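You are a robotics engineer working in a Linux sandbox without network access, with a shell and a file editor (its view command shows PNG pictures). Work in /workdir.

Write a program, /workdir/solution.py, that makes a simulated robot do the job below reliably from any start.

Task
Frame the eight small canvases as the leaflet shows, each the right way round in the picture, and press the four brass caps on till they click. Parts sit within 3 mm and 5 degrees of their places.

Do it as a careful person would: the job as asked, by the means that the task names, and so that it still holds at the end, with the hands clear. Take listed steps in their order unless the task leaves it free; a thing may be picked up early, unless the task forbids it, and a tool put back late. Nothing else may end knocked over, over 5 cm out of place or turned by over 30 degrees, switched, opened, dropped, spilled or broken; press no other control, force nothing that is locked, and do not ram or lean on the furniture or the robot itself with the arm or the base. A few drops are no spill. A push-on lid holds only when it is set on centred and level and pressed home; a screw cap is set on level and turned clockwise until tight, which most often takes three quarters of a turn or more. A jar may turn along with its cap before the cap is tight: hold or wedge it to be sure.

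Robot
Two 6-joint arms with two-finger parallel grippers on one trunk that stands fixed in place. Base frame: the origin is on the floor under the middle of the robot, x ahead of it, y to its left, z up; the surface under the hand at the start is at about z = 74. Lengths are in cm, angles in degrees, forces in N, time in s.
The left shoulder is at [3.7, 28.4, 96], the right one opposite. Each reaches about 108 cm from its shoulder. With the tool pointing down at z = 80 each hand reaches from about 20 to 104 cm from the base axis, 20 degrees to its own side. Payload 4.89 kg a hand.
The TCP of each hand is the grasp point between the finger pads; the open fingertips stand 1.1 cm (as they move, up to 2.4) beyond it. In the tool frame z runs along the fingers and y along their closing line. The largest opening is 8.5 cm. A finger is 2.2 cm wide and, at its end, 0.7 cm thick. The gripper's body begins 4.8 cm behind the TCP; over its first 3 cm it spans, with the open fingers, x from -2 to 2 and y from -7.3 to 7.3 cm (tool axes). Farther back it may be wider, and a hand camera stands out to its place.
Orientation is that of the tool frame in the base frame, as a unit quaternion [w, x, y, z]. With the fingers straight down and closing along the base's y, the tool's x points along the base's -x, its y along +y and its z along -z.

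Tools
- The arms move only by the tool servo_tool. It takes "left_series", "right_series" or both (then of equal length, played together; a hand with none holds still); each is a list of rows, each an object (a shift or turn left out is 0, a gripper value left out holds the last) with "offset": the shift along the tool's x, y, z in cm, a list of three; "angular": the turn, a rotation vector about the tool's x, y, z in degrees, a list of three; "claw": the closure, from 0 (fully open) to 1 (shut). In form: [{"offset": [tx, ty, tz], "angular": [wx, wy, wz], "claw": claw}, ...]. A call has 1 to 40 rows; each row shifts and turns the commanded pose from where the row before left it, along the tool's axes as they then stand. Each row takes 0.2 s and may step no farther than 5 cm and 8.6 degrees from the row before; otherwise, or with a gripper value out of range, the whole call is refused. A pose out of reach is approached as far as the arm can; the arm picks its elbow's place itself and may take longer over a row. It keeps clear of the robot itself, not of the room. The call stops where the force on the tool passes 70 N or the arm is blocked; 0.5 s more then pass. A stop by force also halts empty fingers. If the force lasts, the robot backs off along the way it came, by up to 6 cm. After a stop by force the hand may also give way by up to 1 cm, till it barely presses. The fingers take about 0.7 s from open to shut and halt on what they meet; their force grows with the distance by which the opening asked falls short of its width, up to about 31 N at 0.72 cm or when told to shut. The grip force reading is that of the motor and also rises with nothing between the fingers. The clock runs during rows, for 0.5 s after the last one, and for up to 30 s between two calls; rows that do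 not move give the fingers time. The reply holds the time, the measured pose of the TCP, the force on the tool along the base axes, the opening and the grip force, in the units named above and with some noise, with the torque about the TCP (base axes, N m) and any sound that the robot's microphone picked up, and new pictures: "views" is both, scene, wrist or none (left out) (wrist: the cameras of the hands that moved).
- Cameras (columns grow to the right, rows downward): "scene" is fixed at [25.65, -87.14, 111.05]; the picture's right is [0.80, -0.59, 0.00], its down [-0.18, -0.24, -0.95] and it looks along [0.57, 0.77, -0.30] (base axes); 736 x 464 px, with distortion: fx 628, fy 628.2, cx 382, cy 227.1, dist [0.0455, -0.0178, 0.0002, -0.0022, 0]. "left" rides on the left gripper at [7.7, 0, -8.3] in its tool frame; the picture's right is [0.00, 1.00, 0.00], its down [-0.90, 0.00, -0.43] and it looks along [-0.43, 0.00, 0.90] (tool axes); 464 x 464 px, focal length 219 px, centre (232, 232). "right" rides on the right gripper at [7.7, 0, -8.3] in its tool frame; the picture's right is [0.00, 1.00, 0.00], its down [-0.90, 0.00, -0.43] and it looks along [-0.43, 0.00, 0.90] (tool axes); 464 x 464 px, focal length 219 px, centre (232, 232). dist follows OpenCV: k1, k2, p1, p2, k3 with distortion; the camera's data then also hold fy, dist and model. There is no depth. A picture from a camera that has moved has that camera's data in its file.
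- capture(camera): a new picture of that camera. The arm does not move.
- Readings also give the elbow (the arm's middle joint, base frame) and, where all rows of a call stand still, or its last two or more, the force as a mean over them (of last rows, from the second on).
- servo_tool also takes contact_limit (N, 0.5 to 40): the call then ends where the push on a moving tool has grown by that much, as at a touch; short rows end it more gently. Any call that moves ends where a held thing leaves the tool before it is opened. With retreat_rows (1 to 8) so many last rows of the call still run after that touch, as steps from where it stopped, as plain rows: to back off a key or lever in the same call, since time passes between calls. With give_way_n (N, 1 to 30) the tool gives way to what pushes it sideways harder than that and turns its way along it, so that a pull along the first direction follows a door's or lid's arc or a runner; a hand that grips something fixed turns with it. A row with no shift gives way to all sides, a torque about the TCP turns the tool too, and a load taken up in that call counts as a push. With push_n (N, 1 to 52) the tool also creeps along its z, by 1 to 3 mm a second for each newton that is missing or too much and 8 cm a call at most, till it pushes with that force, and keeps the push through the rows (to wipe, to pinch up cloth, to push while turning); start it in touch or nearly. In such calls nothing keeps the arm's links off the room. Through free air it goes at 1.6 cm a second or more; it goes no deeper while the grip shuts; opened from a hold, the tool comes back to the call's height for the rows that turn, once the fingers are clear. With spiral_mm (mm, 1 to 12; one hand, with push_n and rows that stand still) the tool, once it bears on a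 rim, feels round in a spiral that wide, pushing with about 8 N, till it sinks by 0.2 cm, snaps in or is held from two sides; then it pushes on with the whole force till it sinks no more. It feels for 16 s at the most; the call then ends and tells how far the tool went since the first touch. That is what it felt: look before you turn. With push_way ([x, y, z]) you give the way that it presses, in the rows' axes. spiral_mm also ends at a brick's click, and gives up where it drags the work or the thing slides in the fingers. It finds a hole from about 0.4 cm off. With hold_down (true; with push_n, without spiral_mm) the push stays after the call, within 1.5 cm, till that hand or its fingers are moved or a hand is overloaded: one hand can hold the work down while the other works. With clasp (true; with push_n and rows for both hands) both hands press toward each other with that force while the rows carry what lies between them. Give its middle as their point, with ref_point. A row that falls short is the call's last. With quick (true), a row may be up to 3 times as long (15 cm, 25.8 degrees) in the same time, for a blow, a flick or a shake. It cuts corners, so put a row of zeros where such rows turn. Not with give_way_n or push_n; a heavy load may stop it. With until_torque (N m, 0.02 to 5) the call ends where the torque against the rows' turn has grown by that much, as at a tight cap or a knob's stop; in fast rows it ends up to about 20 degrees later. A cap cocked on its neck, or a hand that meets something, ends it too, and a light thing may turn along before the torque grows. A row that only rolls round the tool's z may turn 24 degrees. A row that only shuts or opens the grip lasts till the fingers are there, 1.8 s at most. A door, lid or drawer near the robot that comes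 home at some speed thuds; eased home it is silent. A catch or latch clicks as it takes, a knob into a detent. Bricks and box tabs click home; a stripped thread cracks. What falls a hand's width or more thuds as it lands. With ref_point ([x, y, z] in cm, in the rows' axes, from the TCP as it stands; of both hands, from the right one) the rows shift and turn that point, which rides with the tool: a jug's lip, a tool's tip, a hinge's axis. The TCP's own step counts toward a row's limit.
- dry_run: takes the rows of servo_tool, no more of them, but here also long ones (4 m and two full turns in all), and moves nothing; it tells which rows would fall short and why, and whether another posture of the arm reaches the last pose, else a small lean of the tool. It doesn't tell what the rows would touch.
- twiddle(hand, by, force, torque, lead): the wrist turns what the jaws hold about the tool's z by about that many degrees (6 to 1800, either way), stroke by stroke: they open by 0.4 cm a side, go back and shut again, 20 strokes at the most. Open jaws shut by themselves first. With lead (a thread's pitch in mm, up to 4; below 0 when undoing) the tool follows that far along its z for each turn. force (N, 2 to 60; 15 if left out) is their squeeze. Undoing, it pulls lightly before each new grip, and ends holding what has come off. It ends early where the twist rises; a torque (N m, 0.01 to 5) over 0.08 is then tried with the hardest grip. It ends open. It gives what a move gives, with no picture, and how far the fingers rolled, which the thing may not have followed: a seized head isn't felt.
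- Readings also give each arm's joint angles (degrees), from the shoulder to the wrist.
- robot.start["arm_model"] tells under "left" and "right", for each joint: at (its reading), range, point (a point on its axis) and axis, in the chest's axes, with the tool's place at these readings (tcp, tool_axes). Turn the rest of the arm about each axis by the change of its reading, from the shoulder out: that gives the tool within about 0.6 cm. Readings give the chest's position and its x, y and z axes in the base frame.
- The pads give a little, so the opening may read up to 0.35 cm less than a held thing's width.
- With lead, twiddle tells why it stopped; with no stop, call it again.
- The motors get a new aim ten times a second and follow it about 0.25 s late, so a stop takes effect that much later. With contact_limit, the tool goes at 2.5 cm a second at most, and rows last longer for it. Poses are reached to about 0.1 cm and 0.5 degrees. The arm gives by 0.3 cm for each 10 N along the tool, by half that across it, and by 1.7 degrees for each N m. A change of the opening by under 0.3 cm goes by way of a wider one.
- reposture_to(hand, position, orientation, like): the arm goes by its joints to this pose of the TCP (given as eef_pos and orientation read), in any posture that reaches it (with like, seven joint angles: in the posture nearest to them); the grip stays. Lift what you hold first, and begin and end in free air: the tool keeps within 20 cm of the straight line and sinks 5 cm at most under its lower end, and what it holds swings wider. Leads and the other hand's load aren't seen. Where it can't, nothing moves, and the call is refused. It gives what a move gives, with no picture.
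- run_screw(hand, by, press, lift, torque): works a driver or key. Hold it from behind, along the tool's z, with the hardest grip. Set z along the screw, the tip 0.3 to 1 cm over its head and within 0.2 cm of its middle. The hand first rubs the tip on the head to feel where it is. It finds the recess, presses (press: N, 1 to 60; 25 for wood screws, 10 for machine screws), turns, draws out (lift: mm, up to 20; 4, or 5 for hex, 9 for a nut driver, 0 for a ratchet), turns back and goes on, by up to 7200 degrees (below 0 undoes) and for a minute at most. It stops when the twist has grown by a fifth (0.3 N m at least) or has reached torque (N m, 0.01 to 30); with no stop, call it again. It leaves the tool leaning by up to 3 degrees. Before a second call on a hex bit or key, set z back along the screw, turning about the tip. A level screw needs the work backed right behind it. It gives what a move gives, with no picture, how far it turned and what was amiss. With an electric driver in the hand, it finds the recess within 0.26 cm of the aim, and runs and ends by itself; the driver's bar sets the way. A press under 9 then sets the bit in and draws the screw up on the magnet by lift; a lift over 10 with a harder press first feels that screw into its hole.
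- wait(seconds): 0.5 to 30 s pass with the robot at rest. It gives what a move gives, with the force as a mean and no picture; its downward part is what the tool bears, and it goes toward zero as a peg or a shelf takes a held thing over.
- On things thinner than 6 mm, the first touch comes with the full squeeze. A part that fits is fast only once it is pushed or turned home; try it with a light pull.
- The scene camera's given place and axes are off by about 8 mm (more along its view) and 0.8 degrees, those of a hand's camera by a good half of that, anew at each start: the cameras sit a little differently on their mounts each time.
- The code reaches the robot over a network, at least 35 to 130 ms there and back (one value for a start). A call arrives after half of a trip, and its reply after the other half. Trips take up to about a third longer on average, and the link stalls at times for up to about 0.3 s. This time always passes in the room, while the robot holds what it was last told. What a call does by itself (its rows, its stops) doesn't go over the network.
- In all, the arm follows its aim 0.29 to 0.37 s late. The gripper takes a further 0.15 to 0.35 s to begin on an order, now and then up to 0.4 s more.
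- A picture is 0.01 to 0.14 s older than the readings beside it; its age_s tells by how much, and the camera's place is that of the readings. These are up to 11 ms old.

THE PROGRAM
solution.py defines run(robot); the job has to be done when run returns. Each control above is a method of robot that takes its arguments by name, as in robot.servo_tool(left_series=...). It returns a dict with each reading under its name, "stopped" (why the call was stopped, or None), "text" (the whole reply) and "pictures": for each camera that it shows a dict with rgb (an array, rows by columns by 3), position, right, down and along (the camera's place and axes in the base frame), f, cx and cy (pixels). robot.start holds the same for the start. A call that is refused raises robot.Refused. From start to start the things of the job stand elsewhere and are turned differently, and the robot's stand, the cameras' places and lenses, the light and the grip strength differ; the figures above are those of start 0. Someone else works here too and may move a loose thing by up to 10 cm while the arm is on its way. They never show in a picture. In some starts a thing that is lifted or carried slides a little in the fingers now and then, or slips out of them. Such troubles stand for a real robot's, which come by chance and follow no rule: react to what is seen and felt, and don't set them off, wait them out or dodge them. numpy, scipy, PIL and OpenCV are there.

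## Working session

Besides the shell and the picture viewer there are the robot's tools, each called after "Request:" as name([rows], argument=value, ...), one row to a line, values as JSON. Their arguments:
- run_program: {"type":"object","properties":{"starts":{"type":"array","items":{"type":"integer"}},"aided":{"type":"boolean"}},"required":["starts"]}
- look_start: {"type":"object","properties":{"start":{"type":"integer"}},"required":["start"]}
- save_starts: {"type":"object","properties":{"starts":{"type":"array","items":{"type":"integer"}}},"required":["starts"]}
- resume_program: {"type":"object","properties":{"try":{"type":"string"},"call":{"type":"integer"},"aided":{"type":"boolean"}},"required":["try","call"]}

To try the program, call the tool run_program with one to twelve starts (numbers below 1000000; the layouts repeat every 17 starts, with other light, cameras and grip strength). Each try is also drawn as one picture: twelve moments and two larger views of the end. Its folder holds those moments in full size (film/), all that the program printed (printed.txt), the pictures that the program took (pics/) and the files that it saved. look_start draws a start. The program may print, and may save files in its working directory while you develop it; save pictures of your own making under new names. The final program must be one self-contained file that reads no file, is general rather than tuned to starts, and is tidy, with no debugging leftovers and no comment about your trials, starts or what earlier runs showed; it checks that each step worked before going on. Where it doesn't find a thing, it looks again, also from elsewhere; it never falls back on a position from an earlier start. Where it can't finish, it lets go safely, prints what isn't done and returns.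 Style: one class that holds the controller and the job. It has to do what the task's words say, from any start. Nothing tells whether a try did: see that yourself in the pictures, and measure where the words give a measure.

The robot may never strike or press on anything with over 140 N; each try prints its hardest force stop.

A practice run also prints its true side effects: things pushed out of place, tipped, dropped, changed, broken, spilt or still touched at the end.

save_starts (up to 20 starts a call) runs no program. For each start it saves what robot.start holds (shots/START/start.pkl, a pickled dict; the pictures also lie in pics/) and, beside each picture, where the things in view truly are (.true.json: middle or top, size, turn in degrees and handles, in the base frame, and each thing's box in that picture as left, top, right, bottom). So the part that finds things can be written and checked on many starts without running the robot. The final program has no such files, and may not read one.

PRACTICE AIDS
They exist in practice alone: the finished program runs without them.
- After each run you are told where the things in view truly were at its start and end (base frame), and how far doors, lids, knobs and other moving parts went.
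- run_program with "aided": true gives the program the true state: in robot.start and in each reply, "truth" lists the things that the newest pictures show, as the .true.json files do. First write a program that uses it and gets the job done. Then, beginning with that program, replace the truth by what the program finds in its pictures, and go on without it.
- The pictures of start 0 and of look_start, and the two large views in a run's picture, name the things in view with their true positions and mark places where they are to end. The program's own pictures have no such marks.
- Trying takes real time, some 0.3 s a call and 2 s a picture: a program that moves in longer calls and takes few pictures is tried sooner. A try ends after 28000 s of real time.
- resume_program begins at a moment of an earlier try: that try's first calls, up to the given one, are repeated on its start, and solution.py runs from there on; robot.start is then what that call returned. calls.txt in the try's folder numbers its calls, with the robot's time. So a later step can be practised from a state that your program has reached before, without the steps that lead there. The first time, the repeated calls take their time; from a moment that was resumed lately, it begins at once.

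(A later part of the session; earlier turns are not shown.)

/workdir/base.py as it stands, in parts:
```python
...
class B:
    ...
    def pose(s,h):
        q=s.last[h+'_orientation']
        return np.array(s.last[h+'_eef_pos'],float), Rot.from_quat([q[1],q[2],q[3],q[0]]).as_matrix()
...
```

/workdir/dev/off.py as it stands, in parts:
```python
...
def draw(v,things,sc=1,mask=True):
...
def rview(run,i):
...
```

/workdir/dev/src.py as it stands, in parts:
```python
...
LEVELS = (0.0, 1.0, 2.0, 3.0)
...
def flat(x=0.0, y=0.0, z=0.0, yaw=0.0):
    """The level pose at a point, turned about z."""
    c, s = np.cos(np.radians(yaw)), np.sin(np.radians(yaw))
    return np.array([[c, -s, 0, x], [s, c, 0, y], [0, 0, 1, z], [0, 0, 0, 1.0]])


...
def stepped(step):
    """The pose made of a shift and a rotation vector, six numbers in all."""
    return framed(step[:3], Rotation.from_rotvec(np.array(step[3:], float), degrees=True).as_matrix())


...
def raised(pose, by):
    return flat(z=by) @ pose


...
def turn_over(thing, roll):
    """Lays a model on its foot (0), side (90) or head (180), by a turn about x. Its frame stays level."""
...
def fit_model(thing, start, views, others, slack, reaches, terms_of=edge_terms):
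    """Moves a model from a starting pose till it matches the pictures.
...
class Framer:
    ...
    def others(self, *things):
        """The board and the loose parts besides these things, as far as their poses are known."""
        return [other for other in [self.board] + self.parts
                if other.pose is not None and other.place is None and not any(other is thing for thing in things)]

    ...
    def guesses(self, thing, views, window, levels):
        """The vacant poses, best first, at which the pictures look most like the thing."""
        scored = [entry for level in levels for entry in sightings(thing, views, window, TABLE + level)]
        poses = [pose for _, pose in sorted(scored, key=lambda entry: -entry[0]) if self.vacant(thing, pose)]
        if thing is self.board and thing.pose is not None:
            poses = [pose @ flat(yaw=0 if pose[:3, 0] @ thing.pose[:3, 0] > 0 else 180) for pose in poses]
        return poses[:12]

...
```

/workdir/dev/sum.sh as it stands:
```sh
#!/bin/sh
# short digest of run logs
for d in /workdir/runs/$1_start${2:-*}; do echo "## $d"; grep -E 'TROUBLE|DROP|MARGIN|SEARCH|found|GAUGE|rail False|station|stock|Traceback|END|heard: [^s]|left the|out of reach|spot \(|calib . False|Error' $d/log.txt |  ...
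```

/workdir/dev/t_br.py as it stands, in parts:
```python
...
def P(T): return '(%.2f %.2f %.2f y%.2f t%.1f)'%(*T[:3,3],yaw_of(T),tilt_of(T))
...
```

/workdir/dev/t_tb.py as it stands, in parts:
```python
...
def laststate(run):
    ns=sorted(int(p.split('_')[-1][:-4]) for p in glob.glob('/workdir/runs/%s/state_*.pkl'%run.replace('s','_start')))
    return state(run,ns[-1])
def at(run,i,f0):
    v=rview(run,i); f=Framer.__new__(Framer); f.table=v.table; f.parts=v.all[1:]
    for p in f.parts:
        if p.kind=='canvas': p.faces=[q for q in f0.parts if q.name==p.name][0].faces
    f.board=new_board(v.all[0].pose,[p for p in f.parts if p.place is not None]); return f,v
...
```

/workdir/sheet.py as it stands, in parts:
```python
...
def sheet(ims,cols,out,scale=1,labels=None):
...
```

```bash
cd /workdir; sh dev/sum.sh 025 '*' 140 | grep -v "station\|stock\|GAUGE" | head -90
```

```text
## /workdir/runs/025_start28
 434 #186 DROP long rail (6.56 -5.50 5.43 y-21.17 t4.5)
 437 #188 TROUBLE RuntimeError('test drop')
 457 #199 DROP long rail (9.55 -1.25 5.64 y178.22 t0.1)
 460 #201 TROUBLE RuntimeError('test drop')
 463 #203 SEARCH long rail (70.52 -3.88 y-108.59) TRUE [71.2, -4.1] z76.7 y72.0 t0
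 470 #206 found long rail roll 90 (76.94 -7.71 76.63 y82.75 t1.2) TRUE [76.9, -7.7] z76.4 y83.0 t87
 470 #206 plan long rail (76.94 -7.71 76.63 y82.75 t1.2) right tipping place None spot (81.00 -54.00 y180.00) 5.2s
 502 #207 SEARCH long rail (76.94 -7.71 76.63 y82.75 t1.2) TRUE [76.9, -7.7] z76.4 y83.0 t87
 509 #210 found long rail roll 0 (71.26 -4.09 76.86 y72.08 t1.4) TRUE [71.2, -4.1] z76.7 y72.0 t0
 552 #218   MARGIN 0.6 long rail 2
 553 #219   MARGIN 2.4 long rail 2
 571 #231 SEARCH long rail (74.90 -6.67 y90.79) TRUE [76.8, -7.8] z75.8 y84.0 t77
 578 #234 found long rail roll 90 (76.86 -7.64 76.73 y83.49 t8.3) TRUE [76.8, -7.8] z75.8 y84.0 t77
 578 #234 plan long rail (76.86 -7.64 76.73 y83.49 t8.3) right tipping place None spot (81.00 -54.00 y180.00) 3.0s
 617 #239   servo  F [.58 -.51 4.68] T [.04 0 .01] gap 0.01 stopped in row 1 (right hand): the held thing left the tool; 
 617 #239 TROUBLE RuntimeError('the fingers did not close on it')
 620 #241 SEARCH long rail (76.87 -7.56 76.73 y83.40 t8.3) TRUE [76.4, -7.6] z76.1 y93.0 t62
 880 #292 TROUBLE RuntimeError('it is nowhere to be seen')
 880 #292 SEARCH long rail (76.87 -7.56 76.73 y83.40 t8.3) TRUE [76.4, -7.6] z76.1 y93.0 t62
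1137 #343 TROUBLE RuntimeError('it is nowhere to be seen')
1137 #343 SEARCH long rail (76.87 -7.56 76.73 y83.40 t8.3) TRUE [76.4, -7.6] z76.1 y93.0 t62
1402 #394 TROUBLE RuntimeError('it is nowhere to be seen')
1410 #395 END real 2372s cpu 750s
## /workdir/runs/025_start29
 401 #174 DROP long rail (7.20 -6.25 5.43 y-6.20)
 405 #176 TROUBLE RuntimeError('test drop')
 424 #186   servo left -0.02 F [-.80 .30 -.30] T [-.05 -.01 -.03] gap 1.99 heard: thud, thud
 425 #187 DROP long rail (3.65 -7.03 5.27 y-11.31 t0.3)
 428 #189 TROUBLE RuntimeError('test drop')
 431 #191 SEARCH long rail (70.02 -4.45 y-95.11) TRUE [66.0, -1.9] z75.1 y97.0 t0
 437 #194 found long rail roll 0 (65.94 -1.85 75.11 y97.23 t0.2) TRUE [66.0, -1.9] z75.1 y97.0 t0
 461 #203   MARGIN 0.5 long rail 2
 463 #204   MARGIN 2.3 long rail 2
 480 #216 SEARCH long rail (69.18 -0.92 y-100.22) TRUE [65.5, 2.7] z75.1 y91.0 t0
 708 #269 found long rail roll 0 (75.34 -48.05 74.93 y112.85 t1.5) TRUE [65.5, 2.7] z75.1 y91.0 t0
 757 #276 plan long rail (75.34 -48.05 74.93 y112.85 t1.5) right (0, 0, 22) place None spot (69.00 27.00 y90.00) 2.8s
 766 #277 SEARCH long rail (75.34 -48.05 74.93 y112.85 t1.5) TRUE [67.7, -8.4] z75.1 y89.0 t0
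 773 #280 found long rail roll 180 (75.40 -48.12 74.37 y112.93 t2.8) TRUE [67.7, -8.4] z75.1 y89.0 t0
 773 #280 TROUBLE RuntimeError('no grip reaches it')
 773 #280 SEARCH long rail (75.40 -48.12 74.37 y112.93 t2.8) TRUE [67.7, -8.4] z75.1 y89.0 t0
 894 #301 found long rail roll 0 (67.63 -14.28 75.37 y89.15 t1.5) TRUE [67.7, -8.4] z75.1 y89.0 t0
 894 #301 TROUBLE RuntimeError('no grip reaches it')
 894 #301 SEARCH long rail (67.63 -14.28 75.37 y89.15 t1.5) TRUE [67.7, -8.4] z75.1 y89.0 t0
1051 #325 found long rail roll 180 (75.43 -48.23 75.71 y112.97 t7.3) TRUE [67.7, -8.4] z75.1 y89.0 t0
1051 #325 TROUBLE RuntimeError('there is no room to set it upright')
1051 #325 SEARCH long rail (75.43 -48.23 75.71 y112.97 t7.3) TRUE [67.7, -8.4] z75.1 y89.0 t0
1087 #328 found long rail roll 180 (75.40 -48.13 74.32 y112.86 t2.5) TRUE [67.7, -8.4] z75.1 y89.0 t0
1087 #328 TROUBLE RuntimeError('no grip reaches it')
1113 #329 END real 1897s cpu 499s
## /workdir/runs/025_start30
 374 #164 DROP long rail (10.73 -3.41 5.35 y-172.43 t0.9)
 377 #166 TROUBLE RuntimeError('test drop')
 396 #176   servo left 0.21 F [.10 -.50 -1.30] T [-.06 .01 -.02] gap 2.0 heard: thud
 398 #177 DROP long rail (10.38 -4.69 5.28 y15.40 t3.4)
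 401 #179 TROUBLE RuntimeError('test drop')
 403 #181 SEARCH long rail (72.16 -5.93 y98.13) TRUE [70.3, -7.4] z74.0 y117.0 t11
 411 #184 found long rail roll 0 (70.27 -7.24 76.78 y116.28 t11.1) TRUE [70.3, -7.4] z74.0 y117.0 t11
 434 #193   MARGIN -0.0 long rail 2
 435 #194   MARGIN 1.7 long rail 2
 444 #202   rail False 3.43:0.02/-0.6 3.35:0.22/0.3
 445 #203   MARGIN -0.0 long rail 2
 446 #204   MARGIN 1.7 long rail 2
 451 #208   rail False 3.43:0.08/-1.4 3.35:0.21/1.9
 452 #209   MARGIN -0.0 long rail 2
 453 #210   MARGIN 1.7 long rail 2
 476 #228 SEARCH long rail (70.87 -5.59 y-74.04) TRUE [64.9, 4.7] z75.1 y91.0 t0
 570 #248 found long rail roll 0 (67.64 -24.87 74.38 y169.73 t4.7) TRUE [64.9, 4.7] z75.1 y91.0 t0
 619 #257   servo raised it slipped out of the fingers stopped in row 11 (left hand): the held thing left the tool; the commanded pose is no
 619 #257   servo left -0.30 F [-.90 -.10 -.50] T [-.02 .01 -.01] gap 0.0 stopped in row 11 (left hand): the held thing left the tool; 
 619 #257 TROUBLE RuntimeError('it slipped out of the fingers')
 621 #259 SEARCH long rail (86.09 5.26 y90.77) TRUE [64.9, 4.7] z75.1 y91.0 t0
 847 #309 found long rail roll 180 (68.67 -36.72 74.65 y156.47 t3.0) TRUE [64.9, 4.7] z75.1 y91.0 t0
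 894 #316 TROUBLE RuntimeError('no grip reaches it')
 894 #316 SEARCH long rail (68.67 -36.72 74.65 y156.47 t3.0) TRUE [65.6, -2.9] z75.1 y92.0 t0
 993 #337 found long rail roll 180 (86.30 -12.67 74.79 y83.47 t2.4) TRUE [65.6, -2.9] z75.1 y92.0 t0
 993 #337 TROUBLE RuntimeError('no grip reaches it')
 993 #337 SEARCH long rail (86.30 -12.67 74.79 y83.47 t2.4) TRUE [65.6, -2.9] z75.1 y92.0 t0
1029 #340 found long rail roll 0 (87.13 -5.05 75.23 y82.94 t4.8) TRUE [65.6, -2.9] z75.1 y92.0 t0
1066 #342 SEARCH long rail (87.13 -5.05 75.23 y82.94 t4.8) TRUE [65.6, -2.9] z75.1 y92.0 t0
1072 #345 found long rail roll 90 (86.29 -12.69 75.23 y-96.73 t8.4) TRUE [65.6, -2.9] z75.1 y92.0 t0
1072 #345 TROUBLE RuntimeError('no grip reaches it')
1106 #346 END real 1946s cpu 554s
## /workdir/runs/025_start31
 153 #49 plan orange (97.31 35.11 y158.68) left (270, 12, 0) place None spot (90.00 42.00 y180.00) 2.4s
 355 #146   servo raised it slipped out of the fingers stopped in row 20 (left hand): the held thing left the tool; the commanded pose is no
 355 #146   servo left -0.12 F [-1.00 .70 -.20] T [-.08 -.03 -.02] gap 0.01 stopped in row 20 (left hand): the held thing left the tool; 
 355 #146 TROUBLE RuntimeError('it slipped out of the fingers')
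 358 #148 SEARCH green (71.87 1.77 y-71.81) TRUE [70.6, 11.9] z74.0 y-38.0 t9
 364 #151 found green roll 0 (70.60 11.75 74.71 y-38.72 t9.1) TRUE [70.6, 11.9] z74.0 y-38.0 t9
```

View /workdir/runs/025_start28/film.png

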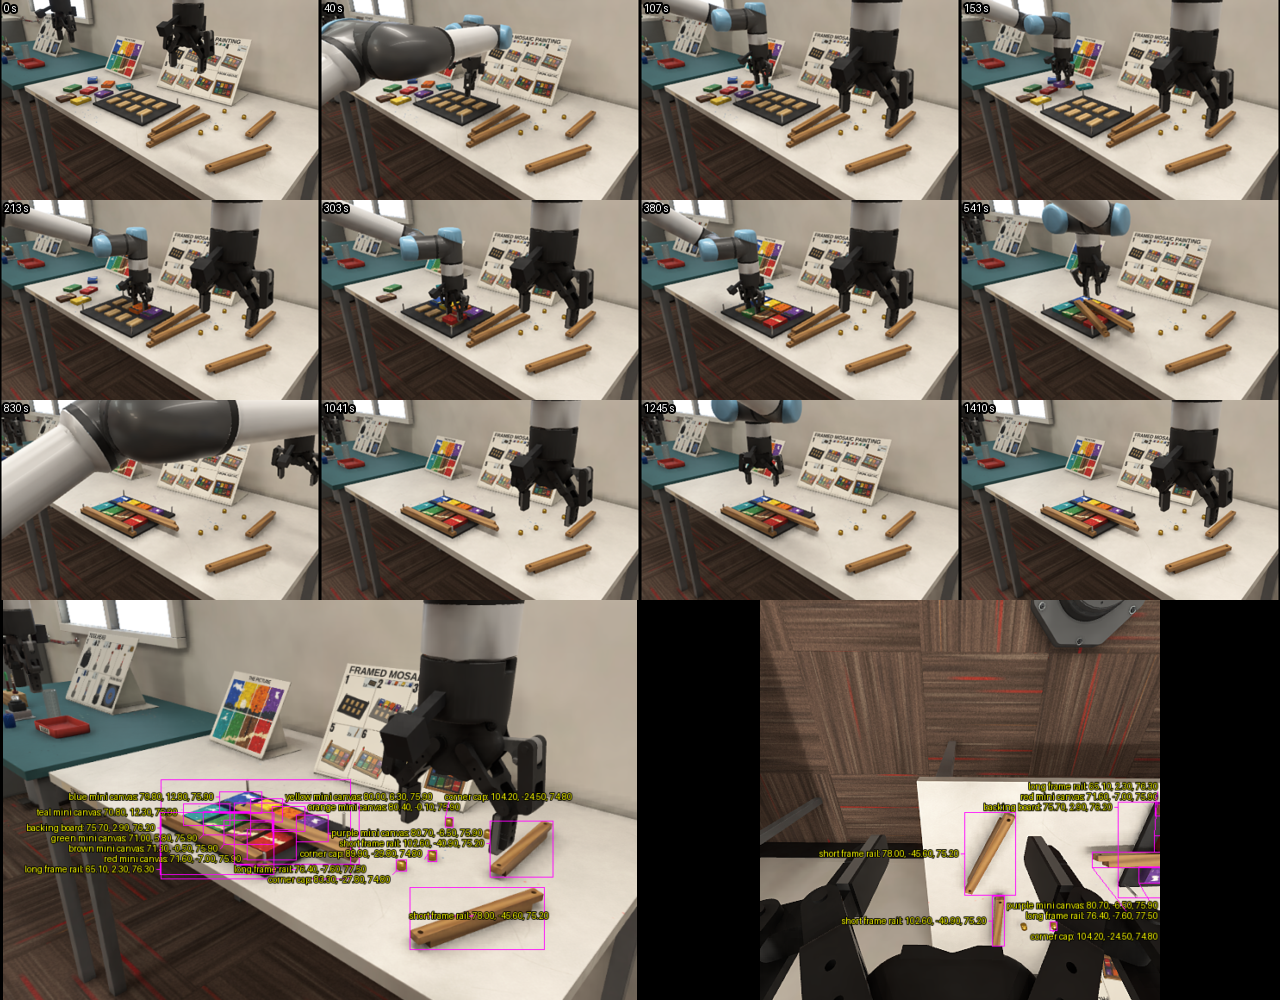

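```bash
cd /workdir; for s in 28 29 30 31; do echo "# $s"; grep -E "rank.*True|found long" runs/025_start$s/log.txt | sed 's/TRUE.*//; s/long rail//' | cut -c1-110 | paste - - | cut -c1-170; done; grep -E "rank" runs/025_start28/log.txt | head -8 | cut -c1-100; sh dev/sum.sh 025 31 140 | grep -v "station\|stock\|GAUGE" | sed -n 8,18p
```

```text
# 28
 470 #206   rank  v69 True r90/90^:0.67 r0^:0.66	 470 #206 found  roll 90 (76.94 -7.71 76.63 y82.75 t1.2) 
 509 #210   rank  v73 True r0^:0.72 r90/90^:0.64	 509 #210 found  roll 0 (71.26 -4.09 76.86 y72.08 t1.4) 
 578 #234   rank  v81 True r0^:1.00 r90/90^:0.89 r180^:0.85 r90/270^:0.80	 578 #234 found  roll 90 (76.86 -7.64 76.73 y83.49 t8.3) 
# 29
 437 #194   rank  v65 True r0^:0.95	 437 #194 found  roll 0 (65.94 -1.85 75.11 y97.23 t0.2) 
 708 #269   rank  v118 True r180:0.69 r0^:0.63	 708 #269 found  roll 0 (75.34 -48.05 74.93 y112.85 t1.5) 
 773 #280   rank  v125 True r180:0.69	 773 #280 found  roll 180 (75.40 -48.12 74.37 y112.93 t2.8) 
 894 #301   rank  v144 True r90/90^:0.93 r0:0.81 r0^:0.74	 894 #301 found  roll 0 (67.63 -14.28 75.37 y89.15 t1.5) 
1051 #325   rank  v166 True r0:0.87 r180:0.74 r180^:0.64	1051 #325 found  roll 180 (75.43 -48.23 75.71 y112.97 t7.3) 
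1087 #328   rank  v169 True r180:0.69	1087 #328 found  roll 180 (75.40 -48.13 74.32 y112.86 t2.5) 
# 30
 411 #184   rank  v63 True r0^:0.87	 411 #184 found  roll 0 (70.27 -7.24 76.78 y116.28 t11.1) 
 570 #248   rank  v89 True r0:0.93 r180:0.81 r180^:0.60	 570 #248 found  roll 0 (67.64 -24.87 74.38 y169.73 t4.7) 
 847 #309   rank  v137 True r0:0.93 r180:0.74 r180^:0.71	 847 #309 found  roll 180 (68.67 -36.72 74.65 y156.47 t3.0) 
 993 #337   rank  v159 True r180^:0.66 r0^:0.63	 993 #337 found  roll 180 (86.30 -12.67 74.79 y83.47 t2.4) 
1029 #340   rank  v162 True r0^:0.64	1029 #340 found  roll 0 (87.13 -5.05 75.23 y82.94 t4.8) 
1072 #345   rank  v166 True r90/270^:0.65	1072 #345 found  roll 90 (86.29 -12.69 75.23 y-96.73 t8.4) 
# 31
 364 #151   rank green v55 True r0^:1.00	 536 #236   rank  v87 True r0^:0.84 r90/270^:0.61
 536 #236 found  roll 0 (88.00 -17.57 77.59 y83.05 t14.1) 	 670 #278   rank  v111 True r0:0.98 r180:0.93 r0^:0.76
 670 #278 found  roll 180 (71.41 -39.98 74.36 y5.26 t2.3) 	 787 #299   rank  v130 True r0:0.98 r180:0.95 r0^:0.75
 787 #299 found  roll 0 (71.42 -40.05 76.15 y5.32 t4.0) 	 914 #321   rank  v150 True r0:0.98 r180:0.95 r0^:0.70
 914 #321 found  roll 0 (71.41 -40.04 75.99 y5.19 t3.6) 	1074 #348   rank  v174 True r0:0.98 r180:0.96 r0^:0.76
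1074 #348 found  roll 0 (71.43 -40.00 76.18 y5.22 t4.3) 	1196 #370   rank  v194 True r0:1.00 r180:0.95 r0^:0.72
1196 #370 found  roll 180 (71.40 -40.00 74.48 y5.16 t2.4) 	1348 #394   rank  v216 True r0:0.98 r180:0.94
1348 #394 found  roll 0 (69.41 -40.21 74.31 y5.64 t1.6) 	1462 #422   rank  v237 True r0:0.98 r180:0.95
1462 #422 found  roll 180 (71.55 -39.83 74.32 y3.42 t1.1) 	
 470 #206   rank long rail v69 True r90/90^:0.67 r0^:0.66
 509 #210   rank long rail v73 True r0^:0.72 r90/90^:0.64
 578 #234   rank long rail v81 True r0^:1.00 r90/90^:0.89 r180^:0.85 r90/270^:0.80
 626 #244   rank long rail v86 False r0^:0.98 r90/270^:0.94 r180^:0.70 r90/90^:0.67
 694 #259   rank long rail v99 False r0^:0.99 r90/90^:0.65
 729 #262   rank long rail v102 False r90/90^:0.67 r0^:0.66
 798 #277   rank long rail v115 False r0:0.88 r180:0.63
 834 #280   rank long rail v118 False r180:0.92 r0:0.85
 454 #201 DROP long rail (11.05 -6.76 5.32 y-159.33)
 457 #203 TROUBLE RuntimeError('test drop')
 476 #213   servo left -0.10 F [-.40 .40 -1.60] T [-.06 -.01 .01] gap 2.0 heard: thud, thud
 478 #214 DROP long rail (11.28 10.72 5.22 y174.02 t0.1)
 482 #216 TROUBLE RuntimeError('test drop')
 484 #218 SEARCH long rail (70.21 -17.65 y112.08) TRUE [88.0, -17.3] z74.0 y83.0 t14
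 536 #236 found long rail roll 0 (88.00 -17.57 77.59 y83.05 t14.1) TRUE [88.0, -17.3] z74.0 y83.0 t14
 579 #244   MARGIN 1.1 long rail 2
 597 #257 SEARCH long rail (87.69 -17.46 y85.44) TRUE [66.1, -6.7] z75.1 y91.0 t0
 670 #278 found long rail roll 180 (71.41 -39.98 74.36 y5.26 t2.3) TRUE [66.1, -6.7] z75.1 y91.0 t0
 670 #278 TROUBLE RuntimeError('no grip reaches it')
```

```bash
cd /workdir/dev; cat > t_x.py <<'E'
from t_tb import *
import src
f0=laststate('025s28')
ims=[]
for ids,true in (((86,87,88),(76.4,-7.6,93)),((69,70,71),(76.9,-7.7,83))):
    f,_=at('025s28',ids[0],f0); V=[rview('025s28',i) for i in ids]
    r=[p for p in f.parts[8:10] if p.place is None][-1]
    for q in f.parts[8:10]:
        if q is not r and q.place is None: q.pose=None
    x,y=r.pose[:2,3]
    G=f.guesses(r,V,((x-16,x+16),(y-16,y+16)),LEVELS); print([P(g) for g in G[:5]])
    best=None
    for roll,yaw in ((0,0),(180,0),(90,0),(90,180)):
        turn_over(r,roll)
        for tw in (0,-30,30):
            st=flat(*true[:2],76.5,true[2]+yaw)@raised(stepped([0,0,0,tw,0,0])@flat(z=-r.size[2]/2),r.size[2]/2)
            fit=fit_model(r,st,V,f.others(r),np.array([2,2,1,12,6,15]),(7,5,4,3,2))
            print(roll,yaw,tw,'%.2f'%fit.support,fit.seen,P(fit.pose),'roll %.0f'%np.degrees(np.arcsin(fit.pose[2,1])),fit.spread[:2].round(2))
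            if not best or fit.support>best[0]: best=(fit.support,roll,fit.pose)
    turn_over(r,best[1]); r.pose=best[2]
    for v in V: ims.append(draw(v,[r],1,False)[:370])
    import copy
sheet([cv2.resize(i,None,fx=1.3,fy=1.3) for i in ims],3,'/workdir/v/a.png',1,['']*6)
E
python t_x.py
```

```text
['(76.37 -7.06 76.00 y92.00 t0.0)', '(76.37 -7.06 75.00 y92.00 t0.0)', '(76.37 -7.56 74.00 y92.00 t0.0)', '(76.37 -7.06 77.00 y92.00 t0.0)', '(76.37 -9.56 76.00 y92.00 t0.0)']
0 0 0 0.42 521 (75.80 -7.91 76.42 y94.01 t29.1) roll 29 [0.04 0.04]
0 0 -30 0.44 519 (77.11 -7.75 76.66 y92.38 t39.9) roll -40 [0.04 0.03]
0 0 30 0.69 498 (75.35 -7.65 76.93 y92.98 t60.1) roll 60 [0.03 0.03]
180 0 0 0.21 542 (77.00 -7.43 76.43 y92.12 t12.6) roll -13 [0.06 0.02]
180 0 -30 0.42 575 (77.11 -7.59 76.60 y92.42 t39.8) roll -40 [0.03 0.03]
180 0 30 0.31 480 (75.36 -7.81 76.91 y93.03 t59.7) roll 60 [0.09 0.05]
90 0 0 0.36 454 (76.06 -7.54 77.24 y92.66 t5.5) roll 5 [0.03 0.02]
90 0 -30 0.80 499 (76.84 -7.57 76.66 y92.46 t29.6) roll -30 [0.03 0.02]
90 0 30 0.37 575 (75.62 -7.66 76.86 y92.90 t49.8) roll 50 [0.03 0.03]
90 180 0 0.32 463 (76.06 -7.81 77.31 y-87.33 t6.0) roll -6 [0.05 0.02]
90 180 -30 0.53 521 (75.62 -7.77 76.89 y-87.04 t49.9) roll -50 [0.04 0.04]
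90 180 30 0.32 478 (76.86 -7.83 76.66 y-87.53 t30.1) roll 30 [0.06 0.03]
['(76.90 -7.67 76.00 y82.00 t0.0)', '(77.40 -7.17 75.00 y82.00 t0.0)', '(70.90 -5.67 76.00 y72.00 t0.0)', '(70.40 -6.17 77.00 y72.00 t0.0)', '(76.90 -5.17 77.00 y84.00 t0.0)']
0 0 0 0.44 442 (76.79 -7.66 76.40 y82.80 t8.4) roll 8 [0.05 0.03]
0 0 -30 0.37 401 (77.37 -7.77 77.64 y82.34 t27.9) roll -28 [0.04 0.03]
0 0 30 0.45 441 (76.77 -7.69 76.39 y82.90 t9.1) roll 9 [0.05 0.03]
180 0 0 0.43 463 (76.82 -7.66 76.33 y82.75 t8.2) roll 8 [0.04 0.03]
180 0 -30 0.23 430 (77.41 -8.01 77.37 y82.34 t28.9) roll -29 [0.05 0.02]
180 0 30 0.42 464 (76.81 -7.67 76.31 y82.81 t8.7) roll 9 [0.04 0.03]
90 0 0 0.80 374 (76.98 -7.71 76.60 y82.73 t2.3) roll -2 [0.03 0.02]
90 0 -30 0.38 408 (77.47 -7.94 77.32 y82.57 t46.6) roll -46 [0.03 0.03]
90 0 30 0.80 373 (76.97 -7.71 76.60 y82.76 t2.0) roll -2 [0.03 0.02]
90 180 0 0.31 393 (76.93 -8.26 76.53 y-97.42 t2.2) roll 2 [0.09 0.03]
90 180 -30 0.28 435 (76.16 -7.47 77.38 y-96.67 t32.0) roll -32 [0.07 0.07]
90 180 30 0.31 454 (77.76 -8.00 76.91 y-97.72 t55.6) roll 55 [0.07 0.04]
```

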